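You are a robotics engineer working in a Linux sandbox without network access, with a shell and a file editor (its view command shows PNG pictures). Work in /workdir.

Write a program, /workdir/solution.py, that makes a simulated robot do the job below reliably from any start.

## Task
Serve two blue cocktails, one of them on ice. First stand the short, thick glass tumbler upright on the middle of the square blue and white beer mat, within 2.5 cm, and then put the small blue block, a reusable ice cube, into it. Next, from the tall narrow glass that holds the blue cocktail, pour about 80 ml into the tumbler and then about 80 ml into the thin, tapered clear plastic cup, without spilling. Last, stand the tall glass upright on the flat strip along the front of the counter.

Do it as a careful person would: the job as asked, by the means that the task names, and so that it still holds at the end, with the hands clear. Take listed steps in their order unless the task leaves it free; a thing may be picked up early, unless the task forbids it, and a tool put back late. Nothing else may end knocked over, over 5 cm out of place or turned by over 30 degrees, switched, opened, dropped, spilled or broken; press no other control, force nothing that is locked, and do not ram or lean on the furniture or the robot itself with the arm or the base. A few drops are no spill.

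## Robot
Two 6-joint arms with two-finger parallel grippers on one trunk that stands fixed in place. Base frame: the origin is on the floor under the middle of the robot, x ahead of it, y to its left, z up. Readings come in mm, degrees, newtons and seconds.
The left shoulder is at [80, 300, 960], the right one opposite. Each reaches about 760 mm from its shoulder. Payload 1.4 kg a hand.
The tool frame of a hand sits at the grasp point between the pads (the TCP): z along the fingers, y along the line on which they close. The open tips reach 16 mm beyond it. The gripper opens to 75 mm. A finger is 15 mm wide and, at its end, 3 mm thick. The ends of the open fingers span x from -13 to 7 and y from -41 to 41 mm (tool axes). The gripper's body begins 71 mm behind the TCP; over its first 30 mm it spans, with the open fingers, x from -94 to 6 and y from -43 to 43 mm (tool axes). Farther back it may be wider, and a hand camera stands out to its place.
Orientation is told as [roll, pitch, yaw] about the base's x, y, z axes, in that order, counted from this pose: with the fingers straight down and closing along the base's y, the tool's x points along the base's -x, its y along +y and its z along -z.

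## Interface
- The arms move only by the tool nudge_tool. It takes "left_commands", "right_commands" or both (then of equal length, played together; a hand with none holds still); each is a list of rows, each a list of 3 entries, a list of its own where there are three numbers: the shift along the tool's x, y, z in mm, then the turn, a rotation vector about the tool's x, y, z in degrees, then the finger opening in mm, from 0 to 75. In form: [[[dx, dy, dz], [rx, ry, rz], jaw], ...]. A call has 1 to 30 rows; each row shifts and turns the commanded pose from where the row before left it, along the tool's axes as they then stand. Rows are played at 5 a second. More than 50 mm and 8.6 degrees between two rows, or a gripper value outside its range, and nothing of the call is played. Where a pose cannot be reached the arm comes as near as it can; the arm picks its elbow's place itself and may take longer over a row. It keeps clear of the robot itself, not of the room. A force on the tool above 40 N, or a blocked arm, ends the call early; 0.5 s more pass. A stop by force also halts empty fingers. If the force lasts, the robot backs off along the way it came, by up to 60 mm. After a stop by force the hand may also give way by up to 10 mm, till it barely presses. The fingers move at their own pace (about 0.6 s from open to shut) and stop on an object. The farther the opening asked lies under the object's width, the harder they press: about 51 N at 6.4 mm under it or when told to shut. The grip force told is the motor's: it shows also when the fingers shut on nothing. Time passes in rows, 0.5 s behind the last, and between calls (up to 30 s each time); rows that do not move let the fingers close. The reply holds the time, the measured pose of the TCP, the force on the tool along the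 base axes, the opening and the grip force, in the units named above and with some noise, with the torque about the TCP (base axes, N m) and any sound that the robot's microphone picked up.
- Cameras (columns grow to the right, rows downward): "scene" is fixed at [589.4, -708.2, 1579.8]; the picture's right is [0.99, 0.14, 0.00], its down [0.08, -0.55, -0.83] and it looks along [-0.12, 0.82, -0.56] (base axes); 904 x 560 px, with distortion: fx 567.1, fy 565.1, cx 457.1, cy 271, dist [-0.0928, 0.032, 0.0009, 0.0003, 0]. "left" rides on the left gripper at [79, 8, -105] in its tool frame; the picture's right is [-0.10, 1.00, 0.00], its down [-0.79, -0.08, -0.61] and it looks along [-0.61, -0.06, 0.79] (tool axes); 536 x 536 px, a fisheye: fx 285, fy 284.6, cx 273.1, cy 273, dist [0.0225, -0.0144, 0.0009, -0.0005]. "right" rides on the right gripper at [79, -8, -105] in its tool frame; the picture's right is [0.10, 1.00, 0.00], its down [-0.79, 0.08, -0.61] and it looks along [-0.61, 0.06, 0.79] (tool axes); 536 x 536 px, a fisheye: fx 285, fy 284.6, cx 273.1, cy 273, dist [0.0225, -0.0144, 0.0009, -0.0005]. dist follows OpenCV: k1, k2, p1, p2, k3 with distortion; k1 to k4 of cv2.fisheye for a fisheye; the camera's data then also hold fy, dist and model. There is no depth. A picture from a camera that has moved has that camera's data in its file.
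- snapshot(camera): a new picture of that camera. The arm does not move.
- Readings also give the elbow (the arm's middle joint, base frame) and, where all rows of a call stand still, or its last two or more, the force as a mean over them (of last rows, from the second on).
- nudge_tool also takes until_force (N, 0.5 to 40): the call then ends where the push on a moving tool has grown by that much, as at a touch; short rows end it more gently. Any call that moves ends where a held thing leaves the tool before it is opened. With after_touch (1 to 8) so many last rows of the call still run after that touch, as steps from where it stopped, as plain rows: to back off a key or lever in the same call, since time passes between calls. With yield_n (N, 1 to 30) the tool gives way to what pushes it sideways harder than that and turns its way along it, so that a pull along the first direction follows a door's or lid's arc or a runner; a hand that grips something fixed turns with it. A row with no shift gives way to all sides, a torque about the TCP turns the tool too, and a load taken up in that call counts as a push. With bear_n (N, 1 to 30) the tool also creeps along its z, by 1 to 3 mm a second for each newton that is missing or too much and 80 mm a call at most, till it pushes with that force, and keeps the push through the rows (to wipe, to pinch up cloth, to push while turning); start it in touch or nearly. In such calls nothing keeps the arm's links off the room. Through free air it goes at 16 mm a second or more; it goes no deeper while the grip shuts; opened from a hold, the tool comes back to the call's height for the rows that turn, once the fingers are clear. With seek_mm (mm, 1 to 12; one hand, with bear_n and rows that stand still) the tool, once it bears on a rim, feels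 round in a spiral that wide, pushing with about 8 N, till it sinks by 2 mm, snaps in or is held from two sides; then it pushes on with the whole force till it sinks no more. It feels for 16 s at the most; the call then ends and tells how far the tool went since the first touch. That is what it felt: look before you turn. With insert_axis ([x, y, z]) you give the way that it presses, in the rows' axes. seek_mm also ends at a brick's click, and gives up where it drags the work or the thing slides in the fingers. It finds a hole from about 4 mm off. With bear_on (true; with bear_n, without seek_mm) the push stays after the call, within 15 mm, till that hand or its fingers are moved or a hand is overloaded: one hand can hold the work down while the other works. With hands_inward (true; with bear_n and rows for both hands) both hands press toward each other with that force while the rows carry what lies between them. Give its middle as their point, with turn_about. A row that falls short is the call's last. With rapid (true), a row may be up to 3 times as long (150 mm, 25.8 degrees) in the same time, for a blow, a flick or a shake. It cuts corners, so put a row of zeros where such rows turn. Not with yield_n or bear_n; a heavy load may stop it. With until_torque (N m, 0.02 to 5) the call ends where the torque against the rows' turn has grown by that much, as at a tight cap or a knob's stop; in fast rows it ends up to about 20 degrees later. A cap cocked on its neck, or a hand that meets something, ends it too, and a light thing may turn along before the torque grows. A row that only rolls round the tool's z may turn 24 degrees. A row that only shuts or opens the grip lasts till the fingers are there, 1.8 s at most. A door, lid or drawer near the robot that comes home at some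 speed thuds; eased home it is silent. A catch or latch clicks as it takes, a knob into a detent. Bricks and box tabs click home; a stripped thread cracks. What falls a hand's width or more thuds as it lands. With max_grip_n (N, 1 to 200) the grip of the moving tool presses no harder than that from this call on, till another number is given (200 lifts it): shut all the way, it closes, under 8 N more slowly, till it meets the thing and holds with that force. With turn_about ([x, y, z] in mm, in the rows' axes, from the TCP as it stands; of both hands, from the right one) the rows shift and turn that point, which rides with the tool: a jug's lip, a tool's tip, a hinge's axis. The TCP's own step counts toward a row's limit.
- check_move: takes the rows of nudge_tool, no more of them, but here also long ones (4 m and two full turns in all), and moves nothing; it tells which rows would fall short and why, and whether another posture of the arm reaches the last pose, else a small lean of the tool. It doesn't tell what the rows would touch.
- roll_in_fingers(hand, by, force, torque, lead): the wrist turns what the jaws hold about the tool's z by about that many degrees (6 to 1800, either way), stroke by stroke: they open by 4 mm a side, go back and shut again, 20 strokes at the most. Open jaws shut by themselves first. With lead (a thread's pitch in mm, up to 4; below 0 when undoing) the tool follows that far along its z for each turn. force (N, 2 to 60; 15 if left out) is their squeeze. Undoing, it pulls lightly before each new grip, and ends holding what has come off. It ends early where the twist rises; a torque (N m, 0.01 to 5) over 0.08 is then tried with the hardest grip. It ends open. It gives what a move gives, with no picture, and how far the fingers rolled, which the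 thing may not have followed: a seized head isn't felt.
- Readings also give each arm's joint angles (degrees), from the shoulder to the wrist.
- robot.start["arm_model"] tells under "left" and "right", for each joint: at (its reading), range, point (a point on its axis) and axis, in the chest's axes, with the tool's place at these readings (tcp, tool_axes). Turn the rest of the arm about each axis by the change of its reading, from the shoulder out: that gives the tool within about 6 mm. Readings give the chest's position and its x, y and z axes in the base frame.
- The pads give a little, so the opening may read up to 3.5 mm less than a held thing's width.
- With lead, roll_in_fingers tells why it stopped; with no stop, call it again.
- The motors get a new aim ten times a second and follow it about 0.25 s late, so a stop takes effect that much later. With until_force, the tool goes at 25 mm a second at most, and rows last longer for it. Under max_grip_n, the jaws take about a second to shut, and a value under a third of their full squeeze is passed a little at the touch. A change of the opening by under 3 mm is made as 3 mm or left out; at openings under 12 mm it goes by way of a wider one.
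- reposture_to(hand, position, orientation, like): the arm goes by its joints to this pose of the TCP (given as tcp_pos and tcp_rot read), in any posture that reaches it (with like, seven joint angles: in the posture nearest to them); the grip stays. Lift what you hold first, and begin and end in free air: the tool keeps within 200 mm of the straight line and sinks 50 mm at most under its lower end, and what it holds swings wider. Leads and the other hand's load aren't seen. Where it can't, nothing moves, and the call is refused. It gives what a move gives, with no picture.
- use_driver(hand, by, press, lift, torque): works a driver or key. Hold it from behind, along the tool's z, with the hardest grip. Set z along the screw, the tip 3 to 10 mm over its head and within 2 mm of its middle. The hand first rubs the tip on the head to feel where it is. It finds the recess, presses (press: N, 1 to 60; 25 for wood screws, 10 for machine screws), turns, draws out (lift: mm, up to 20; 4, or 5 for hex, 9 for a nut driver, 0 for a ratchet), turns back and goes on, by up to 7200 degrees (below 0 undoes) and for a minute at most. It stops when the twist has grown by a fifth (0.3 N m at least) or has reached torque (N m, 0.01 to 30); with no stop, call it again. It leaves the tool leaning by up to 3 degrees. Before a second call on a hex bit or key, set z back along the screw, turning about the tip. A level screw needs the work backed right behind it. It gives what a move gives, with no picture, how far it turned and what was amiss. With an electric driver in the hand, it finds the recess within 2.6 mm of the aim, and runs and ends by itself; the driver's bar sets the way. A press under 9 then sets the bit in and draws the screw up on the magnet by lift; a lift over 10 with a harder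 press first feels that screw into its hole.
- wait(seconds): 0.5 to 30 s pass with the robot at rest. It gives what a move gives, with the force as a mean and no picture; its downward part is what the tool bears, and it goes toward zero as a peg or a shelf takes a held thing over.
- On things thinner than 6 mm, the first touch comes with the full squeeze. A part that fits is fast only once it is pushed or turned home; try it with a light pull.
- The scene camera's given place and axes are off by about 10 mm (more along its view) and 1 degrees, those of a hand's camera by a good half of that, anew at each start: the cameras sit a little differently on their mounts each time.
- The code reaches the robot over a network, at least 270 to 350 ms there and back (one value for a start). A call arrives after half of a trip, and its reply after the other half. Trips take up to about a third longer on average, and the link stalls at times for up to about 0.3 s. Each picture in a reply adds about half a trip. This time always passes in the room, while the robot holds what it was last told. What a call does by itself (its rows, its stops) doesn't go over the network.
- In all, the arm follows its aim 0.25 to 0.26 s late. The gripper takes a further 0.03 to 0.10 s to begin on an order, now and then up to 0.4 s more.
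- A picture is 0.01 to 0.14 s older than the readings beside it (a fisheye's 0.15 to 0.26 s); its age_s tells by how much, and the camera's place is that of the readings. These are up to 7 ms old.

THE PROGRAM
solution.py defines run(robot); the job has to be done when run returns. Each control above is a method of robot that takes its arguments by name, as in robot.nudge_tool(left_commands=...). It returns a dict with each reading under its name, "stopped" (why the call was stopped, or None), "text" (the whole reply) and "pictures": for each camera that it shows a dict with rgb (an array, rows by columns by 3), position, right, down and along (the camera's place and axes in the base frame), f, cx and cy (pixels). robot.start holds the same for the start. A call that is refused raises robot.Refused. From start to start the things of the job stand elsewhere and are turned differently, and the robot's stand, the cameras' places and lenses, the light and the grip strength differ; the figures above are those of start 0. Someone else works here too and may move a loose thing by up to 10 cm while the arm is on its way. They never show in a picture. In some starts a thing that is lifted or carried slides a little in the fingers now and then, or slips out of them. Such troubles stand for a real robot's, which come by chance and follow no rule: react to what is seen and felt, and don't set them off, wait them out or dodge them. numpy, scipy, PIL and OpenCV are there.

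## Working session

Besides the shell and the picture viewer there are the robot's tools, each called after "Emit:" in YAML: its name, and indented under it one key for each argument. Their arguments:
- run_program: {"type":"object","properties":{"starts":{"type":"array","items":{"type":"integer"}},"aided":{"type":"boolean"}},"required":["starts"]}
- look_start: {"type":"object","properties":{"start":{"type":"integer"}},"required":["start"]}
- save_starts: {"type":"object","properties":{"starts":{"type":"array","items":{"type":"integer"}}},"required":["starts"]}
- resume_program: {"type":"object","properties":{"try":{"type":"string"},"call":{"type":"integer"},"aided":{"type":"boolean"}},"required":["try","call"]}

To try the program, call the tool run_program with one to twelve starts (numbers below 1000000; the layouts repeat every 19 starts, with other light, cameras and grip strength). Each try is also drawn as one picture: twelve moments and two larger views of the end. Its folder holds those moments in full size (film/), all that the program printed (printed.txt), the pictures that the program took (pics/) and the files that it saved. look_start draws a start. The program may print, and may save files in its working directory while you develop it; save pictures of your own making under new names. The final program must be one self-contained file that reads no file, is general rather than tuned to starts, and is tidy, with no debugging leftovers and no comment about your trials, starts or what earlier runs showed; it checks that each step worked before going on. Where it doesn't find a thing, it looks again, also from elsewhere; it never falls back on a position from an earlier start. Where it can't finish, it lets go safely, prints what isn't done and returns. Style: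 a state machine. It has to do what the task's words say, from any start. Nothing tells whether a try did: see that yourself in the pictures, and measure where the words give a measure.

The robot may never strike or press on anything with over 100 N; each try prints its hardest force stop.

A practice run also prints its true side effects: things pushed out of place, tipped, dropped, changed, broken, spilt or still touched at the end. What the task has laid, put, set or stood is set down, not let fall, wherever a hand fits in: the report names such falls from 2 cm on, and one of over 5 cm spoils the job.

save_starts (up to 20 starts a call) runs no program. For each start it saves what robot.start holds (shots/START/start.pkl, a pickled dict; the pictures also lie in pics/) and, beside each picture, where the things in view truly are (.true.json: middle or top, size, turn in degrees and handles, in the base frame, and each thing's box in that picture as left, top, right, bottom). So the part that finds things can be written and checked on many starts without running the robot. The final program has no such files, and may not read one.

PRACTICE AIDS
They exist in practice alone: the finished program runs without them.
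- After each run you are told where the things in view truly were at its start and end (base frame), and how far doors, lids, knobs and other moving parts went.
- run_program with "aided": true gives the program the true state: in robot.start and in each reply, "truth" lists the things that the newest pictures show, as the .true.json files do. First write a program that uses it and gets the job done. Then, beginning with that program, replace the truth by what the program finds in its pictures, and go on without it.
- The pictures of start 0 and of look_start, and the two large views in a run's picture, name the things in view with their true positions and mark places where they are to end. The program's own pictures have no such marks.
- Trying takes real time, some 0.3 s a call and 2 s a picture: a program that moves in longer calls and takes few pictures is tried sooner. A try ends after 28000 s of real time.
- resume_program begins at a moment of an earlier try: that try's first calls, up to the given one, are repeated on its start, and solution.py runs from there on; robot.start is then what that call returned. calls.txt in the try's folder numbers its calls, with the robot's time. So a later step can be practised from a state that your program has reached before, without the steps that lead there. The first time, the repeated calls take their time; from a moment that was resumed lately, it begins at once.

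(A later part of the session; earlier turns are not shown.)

```bash
cd /workdir/dev && cat truepose.py | head -30; (for seed in 1 2 3; do timeout 250 python3 fake.py $seed | grep -v Poured | grep -v "setbacks 0" ; done) > /tmp/f1.txt 2>&1 & (for seed in 4 5 6; do cd /workdir/dev; timeout 250 python3 fake.py $seed | grep -v Poured | grep -v "setbacks 0" ; done) > /tmp/f2.txt 2>&1; wait; cut -c1-330 /tmp/f1.txt /tmp/f2.txt
```

```text
from util import *
import copy
NM={'tumbler':'tumbler','glass':'tall glass','cup':'plastic cup','mat':'beer mat','cube':'small block'}
def tplace(t): return np.array([t['centre'][0],t['centre'][1],t['foot_top_z'][0],t['yaw']],float)
def truepose(m,v,tcp,T,names=('tumbler','mat','cube','glass','cup'),maxd=430):
    """rotation (about tcp) and shift of the camera that fits truth"""
    p0,A0=v.position.copy(),v.axes.copy()
    def setx(x): Q=m.turn(x[3:]); v.position=tcp+x[:3]+Q@(p0-tcp); v.axes=Q@A0
    use=[(m.SHAPES[n],tplace(T[NM[n]])) for n in names if NM[n] in T and T[NM[n]].get('tilt',0)==0]
    use=[(s,p) for s,p in use if np.linalg.norm(p[:3]-p0)<maxd and v.sees(v.project(p[:3]+s.height*m.UP))]
    if not use: return None
    D=[drawn(m,s,v,p) for s,p in use]
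    best=None
    G=m.grid(*[np.arange(-6,6.1,.75)]*3)[:,:3]
    from scipy.spatial.transform import Rotation as Ro
    Q=Ro.from_rotvec(G,degrees=True).as_matrix(); tot=np.zeros(len(G))
    for (s,p),(pts,px,n) in zip(use,D):
        PX=v.lens(np.einsum('gpi,gij->gpj',pts[None]-tcp-(Q@(p0-tcp))[:,None],Q@A0))
        ch=cv2.GaussianBlur(v.channels[s.channel],(0,0),2.0); k=5
        a,b,c=(m.sample(ch,PX+j*k*n) for j in(-1,0,1))
        r=(b-np.maximum(a,c))*3 if s.line_width else (a-c)
        tot+=(np.clip(r/s.contrast,0,1)*v.sees(PX)).mean(1)*(0.3 if s is m.CUP else 1)
    x=np.r_[0,0,0,G[np.argmax(tot)]]
    for reach in (9,6,4,2,2):
        setx(x); obs=[]
        for s,p in use:
            pts,px,n=drawn(m,s,v,p)
            off,w=m.trace(v,s,px,n,reach,s.flank(v,p))
            obs.append((pts,px+off[:,None]*n,n,w))
        pts,tg,n,w=(np.concatenate(z) for z in zip(*obs))
Setback: the left hand has no free way
0 t 230 pics 33 cpu 2.8 ['tumbler:l48', 'cube:l52', 'fall 28', 'glass:r75'] setbacks 1 {'tumbler': 76, 'cup': 78} {'mat': [515.0, -81.0], 'cube': [526.0, 64.0], 'glass': [598.0, -195.0], 'tumbler': [471.0, 343.0], 'cup': [700.0, -205.0]}
Setback: the left hand has no free way
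0 t 231 pics 32 cpu 2.6 ['tumbler:l48', 'cube:l52', 'fall 28', 'glass:r75'] setbacks 1 {'tumbler': 76, 'cup': 78} {'mat': [515.0, -81.0], 'cube': [526.0, 64.0], 'glass': [598.0, -195.0], 'tumbler': [560.0, 263.0], 'cup': [700.0, -205.0]}
```

```bash
cd /workdir/dev && (timeout 500 python3 fuzz.py 0 25 > /tmp/f1.txt 2>&1 &  timeout 500 python3 fuzz.py 25 50 > /tmp/f2.txt 2>&1; wait); cut -c1-300 /tmp/f1.txt /tmp/f2.txt
cat > near.py <<'E'
import sys; sys.path.insert(0,'/workdir/dev')
import fake, numpy as np, truepose
class G:
    """puts the cube near the mat"""
def run(s,dist,ang):
    old=fake.tplace; d,T=fake.shot(s); mat=old(T['beer mat'])
    def tp(t):
        p=old(t)
        if t is T['small block'] or t['name']=='small block':
            p[:2]=mat[:2]+dist*np.array([np.cos(np.radians(ang)),np.sin(np.radians(ang))])
        return p
    c=tp(T['small block'])
    if any(np.linalg.norm(c[:2]-old(T[n])[:2])<80 for n in('tumbler','tall glass','plastic cup')) or not old(T['plastic cup'])[0]-295<c[0]<old(T['plastic cup'])[0]-75: return
    fake.tplace=tp
    try: print(dist,ang,end=' '); fake.dry(s)
    finally: fake.tplace=old
rng=np.random.default_rng(int(sys.argv[1]))
for s in range(19): run(s,round(rng.uniform(75,95)),round(rng.uniform(0,360)))
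E
timeout 300 python3 near.py 1 | grep -v "^Poured" | sed 's/Poured into the tumbler: .* ml//' | cut -c1-250
```

```text
85 342 Setback: the cube can't be taken
Setback: the cube can't be taken
Setback: the cube can't be taken
Setback: the cube can't be taken
Setback: no room can be made for the cube
Setback: no room can be made for the cube
Setback: no room can be made for the cube
Setback: no room can be made for the cube
Setback: no room can be made for the cube
Setback: no room can be made for the cube
Not done: putting the ice cube into the tumbler
Not done: pouring into the tumbler
Not done: pouring into the cup
Not done: standing the tall glass on the strip
0 t 268 pics 48 cpu 6.9 ['tumbler:l48', 'tumbler:r35', 'tumbler:r35', 'tumbler:r35', 'tumbler:r35', 'tumbler:r35', 'tumbler:r35', 'tumbler:r35', 'tumbler:r35'] setbacks 9 {'tumbler': 0, 'cup': 0} {'mat': [515.0, -81.0], 'cube': [596.0, -107.0], 'glas
81 152 
2 t 245 pics 33 cpu 2.2 ['tumbler:r51', 'glass:r75', 'cube:r40', 'fall 23', 'glass:r75'] setbacks 0 {'tumbler': 76, 'cup': 78} 
92 147 
3 t 218 pics 33 cpu 1.9 ['tumbler:r48', 'cube:r44', 'fall 24', 'glass:r75'] setbacks 0 {'tumbler': 76, 'cup': 78} 
86 10 
4 t 299 pics 42 cpu 3.3 ['tumbler:r57', 'tumbler:r48', 'cube:r30', 'tumbler:r48', 'cube:r24', 'fall 17', 'glass:r75'] setbacks 0 {'tumbler': 76, 'cup': 78} 
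81 163 
7 t 231 pics 33 cpu 2.2 ['tumbler:l44', 'cube:r35', 'fall 21', 'glass:r75'] setbacks 0 {'tumbler': 76, 'cup': 78} 
78 145 
8 t 298 pics 41 cpu 3.1 ['tumbler:l51', 'tumbler:l51', 'cube:l35', 'tumbler:l51', 'cube:l52', 'fall 28', 'glass:r75'] setbacks 0 {'tumbler': 76, 'cup': 78} 
79 94 
9 t 318 pics 42 cpu 3.9 ['tumbler:l48', 'tumbler:r35', 'cube:l40', 'tumbler:r35', 'cube:l52', 'fall 28', 'glass:r75'] setbacks 0 {'tumbler': 76, 'cup': 78} 
90 101 
10 t 228 pics 31 cpu 2.1 ['tumbler:l44', 'cube:l35', 'fall 21', 'glass:r75'] setbacks 0 {'tumbler': 76, 'cup': 78} 
86 100 
13 t 226 pics 32 cpu 2.0 ['tumbler:l48', 'cube:l35', 'fall 21', 'glass:r75'] setbacks 0 {'tumbler': 76, 'cup': 78} 
78 349 
14 t 307 pics 42 cpu 4.0 ['tumbler:l44', 'tumbler:r35', 'cube:r44', 'tumbler:r35', 'cube:r44', 'fall 24', 'glass:r75'] setbacks 0 {'tumbler': 76, 'cup': 78} 
87 280 
16 t 235 pics 32 cpu 1.8 ['tumbler:l48', 'cube:r44', 'fall 24', 'glass:r75'] setbacks 0 {'tumbler': 76, 'cup': 78} 
87 330 Setback: the right hand has no free way
Setback: the right hand has no free way
17 t 255 pics 34 cpu 2.5 ['tumbler:r44', 'glass:r75', 'cube:r17', 'fall 15', 'glass:r75'] setbacks 2 {'tumbler': 76, 'cup': 78} {'mat': [435.0, -233.0], 'cube': [510.0, -277.0], 'glass': [522.0, -380.0], 'tumbler': [484.0, 73.0], 'cup': [700.0, -355.
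76 190 Setback: the right hand has no free way
Setback: the right hand has no free way
Setback: the right hand has no free way
Setback: the right hand has no free way
18 t 289 pics 41 cpu 4.7 ['tumbler:r48', 'tumbler:r48', 'cube:r40', 'tumbler:r48', 'cube:r52', 'fall 28', 'glass:r75'] setbacks 4 {'tumbler': 76, 'cup': 78} {'mat': [596.0, -48.0], 'cube': [521.0, -61.0], 'glass': [570.0, -196.0], 'tumbler': [485.0, 
```

```bash
cd /workdir && python3 - <<'E'
p='src/k_job.py'; s=open(p).read()
old=s[s.index('        if not planner.grasp(hands, name, lambda hand, load: planner.placing(hand, load, self.handy_spots(name))[1]):'):s.index('        self.crew.carry(name, self.handy_spots(name))')]
new='''        for other in sorted(places.keys() - {name, "mat", "cup"}, key=lambda k: flat_distance(places[k], places[name])):
            if planner.grasp(hands, name, lambda hand, load: planner.placing(hand, load, self.handy_spots(name))[1]):
                break
            self.move_away(other, name)
'''
s=s.replace(old,new).replace("if need be after its neighbour.","if need be after its neighbours.")
open(p,'w').write(s)
E
cat src/*.py | awk 'length>120'; cd dev; (timeout 400 python3 near.py 1 > /tmp/f1.txt 2>&1 & timeout 400 python3 near.py 2 > /tmp/f2.txt 2>&1; wait); cat /tmp/f1.txt /tmp/f2.txt | grep -v "^Poured" | sed 's/Poured into the tumbler: .* ml//' | grep -v "setbacks 0" | grep -v '^[0-9]* [0-9]* $' | cut -c1-350
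```

```text
87 330 Setback: the right hand has no free way
Setback: the right hand has no free way
17 t 255 pics 34 cpu 2.9 ['tumbler:r44', 'glass:r75', 'cube:r17', 'fall 15', 'glass:r75'] setbacks 2 {'tumbler': 76, 'cup': 78} {'mat': [435.0, -233.0], 'cube': [510.0, -277.0], 'glass': [522.0, -380.0], 'tumbler': [484.0, 73.0], 'cup': [700.0, -355.0]}
76 190 Setback: the right hand has no free way
Setback: the right hand has no free way
Setback: the right hand has no free way
Setback: the right hand has no free way
18 t 289 pics 41 cpu 5.7 ['tumbler:r48', 'tumbler:r48', 'cube:r40', 'tumbler:r48', 'cube:r52', 'fall 28', 'glass:r75'] setbacks 4 {'tumbler': 76, 'cup': 78} {'mat': [596.0, -48.0], 'cube': [521.0, -61.0], 'glass': [570.0, -196.0], 'tumbler': [485.0, 86.0], 'cup': [700.0, -305.0]}
87 262 Setback: the right hand has no free way
Setback: the right hand has no free way
Setback: the right hand has no free way
Setback: the right hand has no free way
Setback: no room can be made for the cube
Setback: no room can be made for the cube
Setback: no room can be made for the cube
Setback: no room can be made for the cube
Setback: no room can be made for the cube
Setback: no room can be made for the cube
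Not done: putting the ice cube into the tumbler
Not done: pouring into the tumbler
Not done: pouring into the cup
Not done: standing the tall glass on the strip
2 t 167 pics 35 cpu 4.1 ['tumbler:r51', 'tumbler:r48', 'tumbler:r48', 'tumbler:r48', 'tumbler:r48'] setbacks 9 {'tumbler': 0, 'cup': 0} {'mat': [561.0, -169.0], 'cube': [549.0, -255.0], 'glass': [466.0, -213.0], 'tumbler': [594.0, -20.0], 'cup': [700.0, -305.0]}
86 54 Setback: the right hand has no free way
5 t 222 pics 32 cpu 2.0 ['tumbler:r54', 'cube:r17', 'fall 15', 'glass:r75'] setbacks 1 {'tumbler': 76, 'cup': 78} {'mat': [449.0, -241.0], 'cube': [500.0, -171.0], 'glass': [621.0, -466.0], 'tumbler': [589.0, 22.0], 'cup': [700.0, -305.0]}
84 241 Setback: the right hand has no free way
Setback: the right hand has no free way
6 t 412 pics 53 cpu 5.4 ['tumbler:l60', 'tumbler:r54', 'tumbler:r51', 'tumbler:r54', 'glass:r75', 'cube:r40', 'tumbler:r51', 'cube:r56', 'fall 30', 'glass:r75'] setbacks 2 {'tumbler': 76, 'cup': 78} {'mat': [621.0, -45.0], 'cube': [580.0, -118.0], 'glass': [505.0, -168.0], 'tumbler': [580.0, 238.0], 'cup': [700.0, -205.0]}
81 333 Setback: the right hand has no free way
12 t 311 pics 42 cpu 4.9 ['tumbler:l48', 'tumbler:r25', 'cube:r44', 'tumbler:r25', 'cube:r35', 'fall 21', 'glass:r75'] setbacks 1 {'tumbler': 76, 'cup': 78} {'mat': [497.0, -107.0], 'cube': [569.0, -144.0], 'glass': [491.0, -251.0], 'tumbler': [458.0, 192.0], 'cup': [700.0, -255.0]}
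```

```bash
cd /workdir/dev && cat > near2.py <<'E'
import sys; sys.path.insert(0,'/workdir/dev')
import fake, numpy as np, traceback
src=open('near.py').read().split('rng=np')[0]; exec(src)
om=fake.module
def mod():
    m=om(); r=m.Planner.route
    def route(pl,hand,goal,count=150):
        try: return r(pl,hand,goal,count)
        except m.Setback:
            st=[f.name for f in traceback.extract_stack()][-7:-1]
            a=hand.aim
            print('   ',st,'from',a[0].round(),'to',goal[0].round(),'clear',pl.clearance(hand,np.array([a[0],goal[0]]),np.array([a[1],goal[1]]),hand.opening,hand.load).round(),'ease',hand.ease(np.array([a[0],goal[0]]),np.array([a[1],goal[1]]),hand.load).round(1),'az',round(m.bearing(a[1][:,1])-90),round(m.bearing(goal[1][:,1])-90),'pitch',np.degrees(np.arccos(-a[1][2,2])).round(),np.degrees(np.arccos(-goal[1][2,2])).round(),{k:v[:2].round().tolist() for k,v in pl.world.places.items()})
            raise
    m.Planner.route=route
    return m
fake.module=mod
for a in sys.argv[1:]: run(*map(int,a.split(',')))
E
timeout 300 python3 near2.py 2,87,262 18,76,190 17,87,330 5,86,54 | grep -v "Poured\|Setback\|Not done" | cut -c1-400; grep -n "def clearance" -B2 -A22 ../src/h_plan.py
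```

```text
87 262     ['take', 'make_room', 'move_away', 'carry', 'stand_at', 'go'] from [ 570. -132. 1016.] to [ 551. -443. 1016.] clear [12. 30.] ease [31.1 56.9] az -21 -20 pitch 48.0 48.0 {'mat': [561.0, -169.0], 'cube': [549.0, -255.0], 'cup': [700.0, -305.0], 'glass': [466.0, -213.0]}
    ['take', 'make_room', 'move_away', 'carry', 'stand_at', 'go'] from [ 570. -132. 1016.] to [ 551. -443. 1016.] clear [12. 30.] ease [31.1 56.9] az -21 -20 pitch 48.0 48.0 {'mat': [561.0, -169.0], 'cube': [549.0, -255.0], 'cup': [700.0, -305.0], 'glass': [466.0, -213.0]}
    ['take', 'make_room', 'move_away', 'carry', 'stand_at', 'go'] from [ 570. -132. 1016.] to [ 551. -443. 1016.] clear [12. 30.] ease [31.1 56.9] az -21 -20 pitch 48.0 48.0 {'mat': [561.0, -169.0], 'cube': [549.0, -255.0], 'cup': [700.0, -305.0], 'glass': [466.0, -213.0]}
    ['take', 'make_room', 'move_away', 'carry', 'stand_at', 'go'] from [ 570. -132. 1016.] to [ 551. -443. 1016.] clear [12. 30.] ease [31.1 56.9] az -21 -20 pitch 48.0 48.0 {'mat': [561.0, -169.0], 'cube': [549.0, -255.0], 'cup': [700.0, -305.0], 'glass': [466.0, -213.0]}
2 t 167 pics 35 cpu 5.8 ['tumbler:r51', 'tumbler:r48', 'tumbler:r48', 'tumbler:r48', 'tumbler:r48'] setbacks 9 {'tumbler': 0, 'cup': 0} {'mat': [561.0, -169.0], 'cube': [549.0, -255.0], 'glass': [466.0, -213.0], 'tumbler': [594.0, -20.0], 'cup': [700.0, -305.0]}
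76 190     ['dry', 'run', 'place_tumbler', 'close_in', 'inspect', 'go'] from [ 509. -313. 1016.] to [ 578.  -78. 1048.] clear [30. 19.] ease [27.9 25.9] az 56 34 pitch 48.0 48.0 {'mat': [596.0, -48.0], 'cup': [700.0, -305.0], 'glass': [570.0, -196.0], 'cube': [503.0, 60.0]}
    ['dry', 'run', 'place_tumbler', 'close_in', 'inspect', 'go'] from [ 509. -313. 1016.] to [ 614.  -84. 1008.] clear [30. 16.] ease [27.9 20.7] az 56 36 pitch 48.0 48.0 {'mat': [596.0, -48.0], 'cup': [700.0, -305.0], 'glass': [570.0, -196.0], 'cube': [503.0, 60.0]}
    ['dry', 'run', 'place_tumbler', 'close_in', 'inspect', 'go'] from [ 509. -313. 1016.] to [ 622.  -81. 1021.] clear [30. 21.] ease [27.9 11.6] az 56 30 pitch 48.0 48.0 {'mat': [596.0, -48.0], 'cup': [700.0, -305.0], 'glass': [570.0, -196.0], 'cube': [503.0, 60.0]}
    ['dry', 'run', 'place_tumbler', 'close_in', 'inspect', 'go'] from [ 509. -313. 1016.] to [ 620.  -72. 1005.] clear [30. 19.] ease [27.9 18.8] az 56 26 pitch 48.0 48.0 {'mat': [596.0, -48.0], 'cup': [700.0, -305.0], 'glass': [570.0, -196.0], 'cube': [503.0, 60.0]}
18 t 289 pics 41 cpu 6.3 ['tumbler:r48', 'tumbler:r48', 'cube:r40', 'tumbler:r48', 'cube:r52', 'fall 28', 'glass:r75'] setbacks 4 {'tumbler': 76, 'cup': 78} {'mat': [596.0, -48.0], 'cube': [521.0, -61.0], 'glass': [570.0, -196.0], 'tumbler': [485.0, 86.0], 'cup': [700.0, -305.0]}
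87 330     ['dry', 'run', 'lower_cube', 'close_in', 'inspect', 'go'] from [ 506. -274.  980.] to [ 355. -159. 1033.] clear [20. 30.] ease [13.7 16.1] az -33 12 pitch 17.0 17.0 {'mat': [435.0, -233.0], 'cup': [700.0, -355.0], 'tumbler': [435.0, -233.0], 'glass': [488.0, -480.0]}
    ['dry', 'run', 'lower_cube', 'close_in', 'inspect', 'go'] from [ 506. -274.  980.] to [ 408. -135. 1028.] clear [20. 31.] ease [13.7 12.4] az -33 1 pitch 17.0 17.0 {'mat': [435.0, -233.0], 'cup': [700.0, -355.0], 'tumbler': [435.0, -233.0], 'glass': [488.0, -480.0]}
17 t 255 pics 34 cpu 3.2 ['tumbler:r44', 'glass:r75', 'cube:r17', 'fall 15', 'glass:r75'] setbacks 2 {'tumbler': 76, 'cup': 78} {'mat': [435.0, -233.0], 'cube': [510.0, -277.0], 'glass': [522.0, -380.0], 'tumbler': [484.0, 73.0], 'cup': [700.0, -355.0]}
86 54     ['dry', 'run', 'lower_cube', 'close_in', 'inspect', 'go'] from [ 496. -175.  980.] to [ 392. -332. 1035.] clear [17. 32.] ease [14.4 16. ] az 43 -8 pitch 17.0 17.0 {'mat': [449.0, -241.0], 'glass': [621.0, -466.0], 'cup': [700.0, -305.0], 'tumbler': [449.0, -241.0]}
5 t 222 pics 32 cpu 2.2 ['tumbler:r54', 'cube:r17', 'fall 15', 'glass:r75'] setbacks 1 {'tumbler': 76, 'cup': 78} {'mat': [449.0, -241.0], 'cube': [500.0, -171.0], 'glass': [621.0, -466.0], 'tumbler': [589.0, 22.0], 'cup': [700.0, -305.0]}
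72-        self.world = world
73-
74:    def clearance(self, hand, positions, axes, opening, load=None, ignore=()):
75-        middles, radii = hand.body(positions, axes, opening)
76-        if load:
77-            middles = np.concatenate([middles, posed(load.hull(), positions, axes)], -2)
78-            radii = np.r_[radii, np.zeros(len(load.hull()))]
79-        return (np.minimum(self.world.gaps(middles, ignore), middles[..., 2] - self.world.floor()) - radii).min(-1)
80-
81-    def comfort(self, hand, positions, axes, opening, load=None, ignore=(), standing=False):
82-        """How well the hand can take each pose: up to 10, and below 0 if it can't. A `standing` load is let be."""
83-        clearance = self.clearance(hand, positions, axes, opening, None if standing else load, ignore)
84-        return np.minimum(np.minimum(hand.ease(positions, axes, load) - 2, (clearance - 6) / 2), 10)
85-
86-    def grasp(self, hands, name, onward):
87-        """The best grasp on a thing, or None. onward(hand, load) tells how comfortably the job can go on from it."""
88-        place, opening, best, known = self.world.places[name], OPENINGS[name], None, {}
89-        for hand in hands:
90-            positions, axes, pitches = grasp_poses(name, place, bearing(place[:3] - hand.arm.base))
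91-            ready = positions + retreat(name, axes)
92-            comforts = np.min([self.comfort(hand, at, axes, opening, ignore=[name]) for at in (positions, ready)], 0)
93-            for i in np.flatnonzero(comforts > 0):
94-                load = Load(name, (place[:3] - positions[i]) @ axes[i], axes[i].T @ turn([0, 0, place[3]]), pitches[i])
95-                kind = (hand.name, *np.round(load.foot))
96-                if kind not in known:
```

```bash
cd /workdir && python3 - <<'E'
p='src/h_plan.py'; s=open(p).read()
s=s.replace("for boldness in (0.0, 0.5, 1.0, 1.0, 1.5):","for boldness in (0.0, 0.5, 1.0, 1.0, *[1.5, 1.2] * 8):")
open(p,'w').write(s)
E
cd dev; timeout 300 python3 near2.py 2,87,262 18,76,190 17,87,330 5,86,54 6,84,241| grep -v "Poured\|Setback\|Not done" | cut -c1-300; timeout 250 python3 fake.py 0 | grep -v Poured | cut -c1-40 | tr '\n' ';'
```

```text
2 t 323 pics 42 cpu 4.8 ['tumbler:r51', 'tumbler:r48', 'glass:r75', 'cube:r30', 'tumbler:r35', 'cube:r35', 'fall 21', 'glass:r75'] setbacks 0 {'tumbler': 76, 'cup': 78} 
18 t 289 pics 41 cpu 5.0 ['tumbler:r48', 'tumbler:r48', 'cube:r40', 'tumbler:r48', 'cube:r52', 'fall 28', 'glass:r75'] setbacks 0 {'tumbler': 76, 'cup': 78} 
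87 330     ['dry', 'run', 'lower_cube', 'close_in', 'inspect', 'go'] from [ 506. -274.  980.] to [ 355. -159. 1033.] clear [20. 30.] ease [13.7 16.1] az -33 12 pitch 17.0 17.0 {'mat': [435.0, -233.0], 'cup': [700.0, -355.0], 'tumbler': [435.0, -233.0], 'glass': [488.0, -480.0]}
17 t 254 pics 34 cpu 3.0 ['tumbler:r44', 'glass:r75', 'cube:r17', 'fall 15', 'glass:r75'] setbacks 1 {'tumbler': 76, 'cup': 78} {'mat': [435.0, -233.0], 'cube': [510.0, -277.0], 'glass': [522.0, -380.0], 'tumbler': [484.0, 73.0], 'cup': [700.0, -355.0]}
86 54     ['dry', 'run', 'lower_cube', 'close_in', 'inspect', 'go'] from [ 496. -175.  980.] to [ 392. -332. 1035.] clear [17. 32.] ease [14.4 16. ] az 43 -8 pitch 17.0 17.0 {'mat': [449.0, -241.0], 'glass': [621.0, -466.0], 'cup': [700.0, -305.0], 'tumbler': [449.0, -241.0]}
5 t 222 pics 32 cpu 2.5 ['tumbler:r54', 'cube:r17', 'fall 15', 'glass:r75'] setbacks 1 {'tumbler': 76, 'cup': 78} {'mat': [449.0, -241.0], 'cube': [500.0, -171.0], 'glass': [621.0, -466.0], 'tumbler': [589.0, 22.0], 'cup': [700.0, -305.0]}
6 t 353 pics 43 cpu 4.7 ['tumbler:l60', 'tumbler:r54', 'glass:r75', 'cube:r40', 'tumbler:r51', 'cube:r56', 'fall 30', 'glass:r75'] setbacks 0 {'tumbler': 76, 'cup': 78} 
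0 t 231 pics 32 cpu 2.8 ['tumbler:l48', ;1 t 226 pics 33 cpu 2.2 ['tumbler:r57', ;2 t 251 pics 34 cpu 3.4 ['tumbler:r51', ;3 t 212 pics 33 cpu 2.2 ['tumbler:r48', ;4 t 224 pics 33 cpu 2.3 ['tumbler:r57', ;5 t 218 pics 32 cpu 2.4 ['tumbler:r54', ;6 t 233 pics 32 cpu 2.5 ['tumbler:l60', ;7 t 232 pics 33 cpu 2.7 ['tumbler:l44', ;8 t 230 pics 32 cpu 2.3 ['tumbler:l51', ;9 t 232 pics 32 cpu 2.8 ['tumbler:l48', ;10 t 229 pics 32 cpu 2.5 ['tumbler:l44',;11 t 216 pics 32 cpu 2.6 ['tumbler:r48',;12 t 229 pics 32 cpu 2.9 ['tumbler:l48',;13 t 225 pics 32 cpu 2.4 ['tumbler:l48',;14 t 228 pics 33 cpu 2.6 ['tumbler:l44',;15 t 258 pics 34 cpu 2.9 ['tumbler:l51',;16 t 235 pics 32 cpu 2.4 ['tumbler:l48',;17 t 221 pics 32 cpu 2.6 ['tumbler:r44',;18 t 211 pics 32 cpu 2.6 ['tumbler:r48',;
```

```bash
cd /workdir && cat src/a_head.py src/b_view.py src/c_shapes.py
```

```text
"""Serve two blue cocktails, one of them on ice. Lengths are in mm, angles in degrees."""
import copy
import itertools
from typing import NamedTuple

import cv2
import numpy as np
from scipy.linalg import block_diag
from scipy.spatial.transform import Rotation

UP = np.array([0.0, 0.0, 1.0])
FINGERS_DOWN = np.diag([-1.0, 1.0, -1.0])
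COUNTER = 900.0
WORK_AREA = np.array([[320.0, -650.0], [830.0, 650.0]])
RANDOM = np.random.default_rng(0)


class Setback(Exception):
    """A step did not go as planned."""


def turn(vector):
    """Rotation matrix for a rotation vector in degrees."""
    return cv2.Rodrigues(np.radians(np.asarray(vector, float)))[0]


def turn_vector(matrix):
    return Rotation.from_matrix(matrix).as_rotvec(degrees=True)


def heading(azimuth):
    a = np.radians(azimuth)
    return np.stack([np.cos(a), np.sin(a), np.zeros_like(a)], -1)


def bearing(vector):
    return np.degrees(np.arctan2(vector[..., 1], vector[..., 0]))


def flat_distance(a, b):
    return float(np.hypot(a[0] - b[0], a[1] - b[1]))


def at_height(point, z):
    return np.array([point[0], point[1], z], float)


def around(point, reach):
    """The corners of a square region on the counter."""
    return point[:2] + np.array([[-reach], [reach]])


def attitude(azimuth, pitch):
    """Tool axes with the fingers `pitch` off straight down, pointing towards `azimuth`."""
    azimuth, pitch = np.broadcast_arrays(np.asarray(azimuth, float), np.radians(pitch))
    ahead, sine, cosine = heading(azimuth), np.sin(pitch)[..., None], np.cos(pitch)[..., None]
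    return np.stack([-cosine * ahead - sine * UP, heading(azimuth + 90), sine * ahead - cosine * UP], -1)


def posed(points, position, axes):
    """Points given in a frame's axes, for one pose of that frame or for many."""
    return position[..., None, :] + points @ np.swapaxes(axes, -1, -2)


def combinations(*choices):
    """One flat array for each choice, together covering all their combinations."""
    return [part.ravel().astype(float) for part in np.meshgrid(*choices, indexing="ij")]


def unit(vectors):
    return vectors / (np.linalg.norm(vectors, axis=-1, keepdims=True) + 1e-12)


def dot(a, b):
    return np.sum(a * b, -1)


def across(vectors):
    """Unit normals of directions in a picture."""
    return unit(np.stack([-vectors[..., 1], vectors[..., 0]], -1))


# ---------------------------------------------------------------- pictures

def sample(image, pixels):
    """Bilinear values of a one-channel picture at an array of pixel positions."""
    grid = np.ascontiguousarray(pixels, np.float32).reshape(-1, pixels.shape[-2], 2)
    parts = [cv2.remap(image, grid[i:i + 30000], None, cv2.INTER_LINEAR, borderMode=cv2.BORDER_REPLICATE)
             for i in range(0, len(grid), 30000)]
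    return np.concatenate(parts).reshape(pixels.shape[:-1])


class View:
    """One picture with its lens, its pose and the channels in which things are sought."""

    def __init__(self, picture):
        self.position = np.array(picture["position"], float)
        u, _, vt = np.linalg.svd(np.array([picture["right"], picture["down"], picture["along"]], float).T)
        self.axes = u @ vt
        self.focal = np.array([picture["f"], picture.get("fy", picture["f"])], float)
        self.middle = np.array([picture["cx"], picture["cy"]], float)
        self.dist = np.array(picture.get("dist", np.zeros(5)), float)
        self.fisheye = picture.get("model") == "fisheye"
        self.tilt_play = 4.0 if self.fisheye else 0.5
        self.rgb = np.asarray(picture["rgb"])[..., :3].astype(np.float32)
        self.size = np.array(self.rgb.shape[1::-1])
        smooth = cv2.GaussianBlur(self.rgb, (0, 0), 0.6)
        red, green, blue = cv2.split(smooth)
        self.channels = {
            "dark": -np.log(smooth.mean(2) + 12),
            "bright": np.log(smooth.mean(2) + 12),
            "shade": -smooth.mean(2) / (np.percentile(smooth[::8, ::8], 75) + 1),
            "blue": (blue - red) / (blue + red + 25),
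            "not red": -(red / (cv2.dilate(cv2.blur(red, (5, 5)), np.ones((15, 15))) + 20)) ** 2,
        }
        self.usable = np.zeros(self.rgb.shape[:2], np.uint8)
        self.usable[3:-3, 3:-3] = 1
        if self.fisheye:
            rows, cols = np.indices(self.usable.shape)
            self.usable[np.hypot(cols - self.middle[0], rows - self.middle[1]) > 1.1 * self.focal[0]] = 0

    def lens(self, points):
        """Pixels of points given in the camera's axes."""
        x, y, z = np.moveaxis(points, -1, 0)
        k = self.dist.tolist()
        if self.fisheye:
            r = np.hypot(x, y) + 1e-9
            t = np.arctan2(r, z)
            s = t * t
            gain = t * (1 + s * (k[0] + s * (k[1] + s * (k[2] + s * k[3])))) / r
            a, b = x * gain, y * gain
        else:
            z = np.maximum(z, 1.0)
            x, y = x / z, y / z
            s = np.minimum(x * x + y * y, 2.0)
            gain = 1 + s * (k[0] + s * (k[1] + s * k[4]))
            a = x * gain + 2 * k[2] * x * y + k[3] * (s + 2 * x * x)
            b = y * gain + k[2] * (s + 2 * y * y) + 2 * k[3] * x * y
        return np.stack([a, b], -1) * self.focal.astype(a.dtype) + self.middle.astype(a.dtype)

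    def project(self, points):
        return self.lens((points - self.position.astype(points.dtype)) @ self.axes.astype(points.dtype))

    def rays(self, pixels):
        """Unit directions, in the base frame, of the rays through pixels."""
        wanted = (np.asarray(pixels, float) - self.middle) / self.focal
        flat = wanted.copy()
        for _ in range(8):
            r = np.linalg.norm(flat, axis=-1, keepdims=True) + 1e-12
            if self.fisheye:
                ray = np.concatenate([flat / r * np.sin(r), np.cos(r)], -1)
            else:
                ray = np.concatenate([flat, np.ones_like(r)], -1)
            flat = flat + wanted - (self.lens(ray) - self.middle) / self.focal
        return unit(ray) @ self.axes.T

    def sees(self, pixels):
        index = np.clip(np.rint(pixels).astype(int), 0, self.size - 1)
        return self.usable[index[..., 1], index[..., 0]] > 0

    def hide(self, pixels, margin=4):
        """Marks the convex hull of some pixels as not to be used."""
        hull = cv2.convexHull(np.rint(np.clip(pixels, -2000, 2000)).astype(np.int32))
        cv2.fillConvexPoly(self.usable, hull, 0)
        cv2.polylines(self.usable, [hull], True, 0, 2 * margin)

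    def pixel_size(self, point):
        return float(np.linalg.norm(point - self.position) / self.focal[0])


# ---------------------------------------------------------------- shapes and their outlines

class Shape:
    """A thing standing on the counter. Its place is (x, y, z of its foot, yaw)."""

    channel = "dark"
    line_width = 0.0      # width of the line that is traced; 0 for a step edge
    contrast = 0.1        # a response of this size counts as clearly seen
    radius = height = foot = weight = 0.0
    lowest_view = 20.0    # the least angle from above at which a hand's camera can measure it
    farthest_view = 460.0
    lifts = (-16, 0, 16)  # the seeming heights at which a hand's camera seeks it
    yaws, yaw_play = (0.0,), 0.001
    slack = 2.0           # pixels by which a searched place may miss the line

    def outline(self, eye):
        """Points and tangents of the outline, in the thing's own axes, seen from `eye`."""
        raise NotImplementedError

    def hull(self):
        """Points on an upright cylinder around the thing, in its own axes."""
        angles, heights = combinations(np.arange(12) * 30.0, np.linspace(0, self.height, 2 + int(self.height / 40)))
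        return self.radius * heading(angles) + heights[:, None] * UP

    def flank(self, view, foot):
        """Pixels from the middle of the traced line to its clear background."""
        return 0.5 * self.line_width / view.pixel_size(foot + self.height * UP) + 1.6 if self.line_width else 1.0

    def response(self, before, here, after):
        return here - (before + after) / 2 if self.line_width else before - after

    def clearness(self, before, here, after):
        strength = here - np.maximum(before, after) if self.line_width else before - after
        return np.clip(strength / self.contrast, 0, 1)

    def marks(self, view, pixels, normals, traced):
        """How surely the outline shows at each of its fitted pixels."""
        return traced

    def measurable(self, view, places):
        """Whether a camera is near and high enough for measuring the thing at some places."""
        rays = view.position - places[..., :3] - self.height * UP
        steep = unit(rays)[..., 2] > np.sin(np.radians(self.lowest_view - 2))
        return steep & (np.linalg.norm(rays, axis=-1) < self.farthest_view) | (not view.fisheye)

    def reaches(self, view):
        """How far to look for the outline in each round of a fit, in pixels."""
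        return (8, 5, 3, 2, 1.5) if view.fisheye else (3, 2, 1.5)

    def scores(self, view, places):
        return line_scores(view, self, places, self.slack)

    def candidates(self, view, region, heights, count=5):
        """The most promising and mutually distinct places in a region."""
        step = 1.6 * self.slack * view.pixel_size(at_height(region.mean(0), heights[0] + self.height))
        places = np.stack(combinations(*(np.arange(*span, step) for span in region.T), heights, self.yaws), 1)
        places = places[view.sees(view.project(places[:, :3] + self.height * UP)) & self.measurable(view, places)]
        if not len(places):
            return []
        scores, best = self.scores(view, places), []
        for _ in range(count):
            best.append(places[np.argmax(scores)])
            scores[np.linalg.norm(places[:, :3] - best[-1][:3], axis=1) < 9] = -1
        return best


class Vessel(Shape):
    """A glass or cup, recognised by the dark ring of its rim."""

    def __init__(self, radius, height, ring, line_width, contrast, **traits):
        self.radius, self.height, self.ring = radius, height, ring
        self.line_width, self.contrast = line_width, contrast
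        vars(self).update(traits)

    def outline(self, eye, count=72):
        angles = np.arange(count) * 360.0 / count
        return self.ring * heading(angles) + (self.height - 0.5) * UP, heading(angles + 90)


class Cup(Vessel):
    """The plastic cup. Its thin rim shows dark or bright, and it may stand in the bright collar of a carrier."""

    slack, lowest_view, farthest_view, lifts = 0.8, 22.0, 380.0, (-18, -9, 0, 9, 18)

    def __init__(self):
        super().__init__(radius=41.0, height=75.0, ring=41.0, line_width=1.2, contrast=0.05, foot=-5.0)
        self.collar = Vessel(radius=34.0, height=4.0, ring=33.5, line_width=4.0, contrast=0.05, channel="bright")

    def response(self, before, here, after):
        return np.abs(here - (before + after) / 2)

    def clearness(self, before, here, after):
        strength = np.maximum(here - np.maximum(before, after), 0.7 * (np.minimum(before, after) - here))
        return np.clip(strength / self.contrast, 0, 1)

    def marks(self, view, pixels, normals, traced):
        """Only a thin dark line that lies right on the ring counts, and best so on an even ground."""
        steps = np.arange(-20, 21) / 4
        profile = profiles(view, self, pixels, normals, steps, np.arange(-3, 4))
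        before, here, after = profile[:, 1:26], profile[:, 8:33], profile[:, 15:40]
        best = np.arange(len(pixels)), np.argmax(here - (before + after) / 2, 1)
        marks = (np.abs(best[1] - 12) <= 3) * np.clip((here - np.maximum(before, after))[best] / 0.02, 0, 1)
        return (0.12 + marks * np.where(np.abs(profile[:, 0] - profile[:, -1]) < 0.15, 1, 0.5)) * view.sees(pixels)

    def scores(self, view, places):
        return line_scores(view, self, places, self.slack) + 0.5 * line_scores(view, self.collar, places, 1.5)


class Mat(Shape):
    """The beer mat, recognised by its printed blue frame."""

    channel, line_width, contrast = "blue", 5.0, 0.12
    radius, height, frame = 66.0, 2.0, 39.3
    yaws, yaw_play, slack = np.arange(8) * 11.25, 30.0, 3.5

    def outline(self, eye):
        out = heading(np.repeat(np.arange(4) * 90.0, 12))
        along = np.cross(UP, out)
        return self.frame * out + np.tile(np.linspace(-31, 31, 12), 4)[:, None] * along + self.height * UP, along


class Cube(Shape):
    """The ice cube, recognised by its blue silhouette."""

    channel, contrast = "not red", 0.12
    radius, height, half, rounding = 32.0, 45.0, 22.5, 2.3
    yaw_play, weight, lowest_view = 30.0, 0.8, 10.0

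    def outline(self, eye):
        middle, core = self.half * UP, self.half - self.rounding
        points, tangents = [], []
        for i, j in itertools.combinations(range(3), 2):
            for a, b in itertools.product((-1, 1), repeat=2):
                first, second = a * np.eye(3)[i], b * np.eye(3)[j]
                facing = [(eye - middle) @ n > self.half for n in (first, second)]
                if facing[0] == facing[1]:
                    continue
                along, edge = np.cross(first, second), middle + core * (first + second)
                out = unit(np.cross(along, edge - eye))
                if out @ (first + second) < 0:
                    along, out = -along, -out
                points.append(edge + self.rounding * out + np.linspace(-18, 18, 12)[:, None] * along)
                tangents.append(np.tile(-along, (12, 1)))
        return np.concatenate(points), np.concatenate(tangents)

    def candidates(self, view, region, heights, count=3):
        """Places under the blue patches that are nearest in size to the cube, each at several yaws."""
        blue = cv2.morphologyEx((view.channels["blue"] > 0.17) * view.usable, cv2.MORPH_OPEN, np.ones((7, 7)))
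        _, _, stats, middles = cv2.connectedComponentsWithStats(blue)
        patches = []
        for area, ray in zip(stats[1:, 4], view.rays(middles[1:])):
            middle = view.position + ray * (heights.mean() + self.half - view.position[2]) / ray[2]
            misfit = abs(np.log(area * view.pixel_size(middle) ** 2 / 3000))
            if ray[2] < 0 and misfit < 1.2 and np.all((region[0] < middle[:2]) & (middle[:2] < region[1])):
                patches.append((misfit, *middle))
        return [np.array([x, y, z - self.half, yaw]) for _, x, y, z in sorted(patches)[:count] for yaw in (0, 30, 60)]

    def hull(self):
        return np.stack(combinations(*[np.linspace(-self.half, self.half, 3)] * 3), 1) + self.half * UP

    def reaches(self, view):
        return (14, 8, 4, 2, 1.5) if view.fisheye else (5, 3, 2, 1.5)


TUMBLER = Vessel(radius=40.0, height=92.0, ring=38.8, line_width=2.8, contrast=0.15, weight=2.6)
TUMBLER_FLOOR = Vessel(radius=33.0, height=9.0, ring=32.3, line_width=2.0, contrast=0.15, lowest_view=5.0)
GLASS = Vessel(radius=32.0, height=150.0, ring=31.0, line_width=2.0, contrast=0.15, weight=5.2)
CUP, MAT, CUBE = Cup(), Mat(), Cube()
SHAPES = {"mat": MAT, "cube": CUBE, "glass": GLASS, "tumbler": TUMBLER, "cup": CUP}


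def profiles(view, shape, pixels, normals, steps, spread=(-1, 0, 1)):
    """The picture across an outline at each of its pixels, averaged a little way along it."""
    path = pixels[:, None] + steps[None, :, None] * normals[:, None]
    return np.mean([sample(view.channels[shape.channel], path + k * across(normals)[:, None]) for k in spread], 0)


def trace(view, shape, pixels, normals, reach, flank):
    """For each outline point: the offset along its normal to the best line or edge, and how clear that is."""
    side = int(round(2 * flank))
    steps = np.arange(-int(2 * reach) - 2 * side - 1, int(2 * reach) + 2 * side + 2) / 2
    profile = profiles(view, shape, pixels, normals, steps)
    triple, steps = (profile[:, :-2 * side], profile[:, side:-side], profile[:, 2 * side:]), steps[side:-side]
    response, clearness = shape.response(*triple), shape.clearness(*triple)
    merit = response * (0.3 + clearness) * (1 - 0.3 * (steps / (reach + 1)) ** 2)
    best = np.arange(len(pixels)), side + np.argmax(merit[:, side:-side], 1)
    near = np.abs(steps - steps[best[1], None]) <= side / 2 + 0.5
    mass = near * (np.maximum(response - 0.4 * response[best][:, None], 0) + 1e-9)
    return mass @ steps / mass.sum(1), clearness[best] * view.sees(pixels)


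def solve(residuals, start, weights, spread, centre, scale):
    """Robust least squares; each unknown is also drawn to `centre`. Returns the unknowns and their covariance."""
    x = np.array(start, float)
    for _ in range(4):
        r = residuals(x)
        slope = np.stack([(residuals(x + 0.01 * e) - r) / 0.01 for e in np.eye(len(x))], 1)
        w = weights / (1 + (r / scale) ** 2) ** 2 / scale ** 2
        covariance = np.linalg.inv(slope.T @ (slope * w[:, None]) + np.diag(spread ** -2.0))
        x -= covariance @ (slope.T @ (w * r) + (x - centre) * spread ** -2.0)
    return x, covariance


class Sighting(NamedTuple):
    place: np.ndarray        # x, y, z of the foot, yaw
    tilt: np.ndarray         # seeming tilt about x and y
    covariance: np.ndarray   # of x, y, z and the tilt
    score: float             # share of the visible outline that was found


def fit_outline(view, shape, pose_for, start, spread, reaches):
    """Fits the unknowns from which pose_for() makes a shape's foot and axes to the shape's outline in a picture.

    Returns them, their covariance and the share of the visible outline that was found.
    """
    x = start

    def pixels_for(local, x):
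        return view.project(posed(local, *pose_for(x)))

    for reach in reaches:
        foot, axes = pose_for(x)
        local, tangents = shape.outline((view.position - foot) @ axes)
        pixels = pixels_for(local, x)
        normals = across(pixels_for(local + 0.1 * tangents, x) - pixels)
        offsets, weights = trace(view, shape, pixels, normals, reach, shape.flank(view, foot))
        targets = pixels + offsets[:, None] * normals

        def residuals(x):
            return dot(pixels_for(local, x) - targets, normals)

        x, covariance = solve(residuals, x, weights, spread, start, 0.5 + 0.3 * reach)
    marks = shape.marks(view, pixels_for(local, x), normals, weights * (np.abs(residuals(x)) < 1.0))
    return x, covariance, float(marks.sum() / max(np.sum(view.sees(pixels)), 0.7 * len(pixels)))


def fit(view, shape, place):
    """Fits a standing shape to a picture. It may seem raised and tilted, as from a camera whose pose is off."""
    def pose_for(x):
        axes = turn([x[4], x[5], 0]) @ turn([0, 0, x[3]])
        return x[:3] + shape.height * (UP - axes[:, 2]), axes

    spread = np.array([50, 50, 20, shape.yaw_play, view.tilt_play, view.tilt_play], float)
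    x, covariance, score = fit_outline(view, shape, pose_for, np.r_[place, 0.0, 0.0], spread, shape.reaches(view))
    return Sighting(x[:4], x[4:], np.delete(np.delete(covariance, 3, 0), 3, 1), score)


def line_maps(view, shape, flank, slack, window):
    """How clearly a line runs through each pixel of a window, for twelve directions."""
    (left, top), (right, bottom) = window
    image = view.channels[shape.channel][top:bottom, left:right]
    maps = []

    def shifted(picture, by):
        return cv2.warpAffine(picture, np.float32([[1, 0, by[0]], [0, 1, by[1]]]), picture.shape[::-1],
                              borderMode=cv2.BORDER_REPLICATE)

    for normal in heading(np.arange(12) * 15.0)[:, :2]:
        along = 1.3 * np.array([normal[1], -normal[0]])
        smooth = (image + shifted(image, along) + shifted(image, -along)) / 3
        ridge = shape.clearness(shifted(smooth, -flank * normal), smooth, shifted(smooth, flank * normal))
        maps.append(np.max([shifted(ridge, k * normal) for k in np.linspace(-slack, slack, 2 * int(slack) + 3)], 0))
    return np.stack(maps) * view.usable[top:bottom, left:right]


def line_scores(view, shape, places, slack):
    """How much of a shape that is drawn in lines shows at each of many places."""
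    local, tangents = (part[::2].astype(np.float32) for part in shape.outline(None))
    forward, left = (heading(places[:, 3:] + k).astype(np.float32) for k in (0, 90))
    pixels = view.project(places[:, None, :3].astype(np.float32) + local[:, :1] * forward + local[:, 1:2] * left
                          + local[:, 2:] * UP.astype(np.float32))
    along = np.roll(pixels, -1, 1) - np.roll(pixels, 1, 1)
    direction = np.rint(np.degrees(np.arctan2(along[..., 0], -along[..., 1])) / 15).astype(int) % 12
    index = np.clip(np.rint(pixels).astype(int), 0, view.size - 1)
    window = np.maximum(index.min((0, 1)) - 8, 0), np.minimum(index.max((0, 1)) + 8, view.size)
    maps = line_maps(view, shape, shape.flank(view, np.median(places, 0)[:3]), slack, window)
    index -= window[0]
    return maps[direction, index[..., 1], index[..., 0]].mean(1)


def find(view, shape, region, lifts, leeway, expected=None):
    """Sightings of an upright shape within a region ((x, y) to (x, y)) or at an expected place, the best first.

    It is sought at the given `lifts` above its true height, and may turn out to seem `leeway` above or below it.
    """
    level = COUNTER + shape.foot
    places = shape.candidates(view, np.array(region, float), level + np.array(lifts, float))
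    if expected is not None:
        places.append(expected)
    sightings = [fit(view, shape, place) for place in places]
    return sorted((s for s in sightings
                   if abs(s.place[2] - level) < leeway and np.hypot(*s.tilt) < 11 and shape.measurable(view, s.place)),
                  key=lambda s: 0.15 * abs(s.place[2] - level) / leeway - s.score)
```

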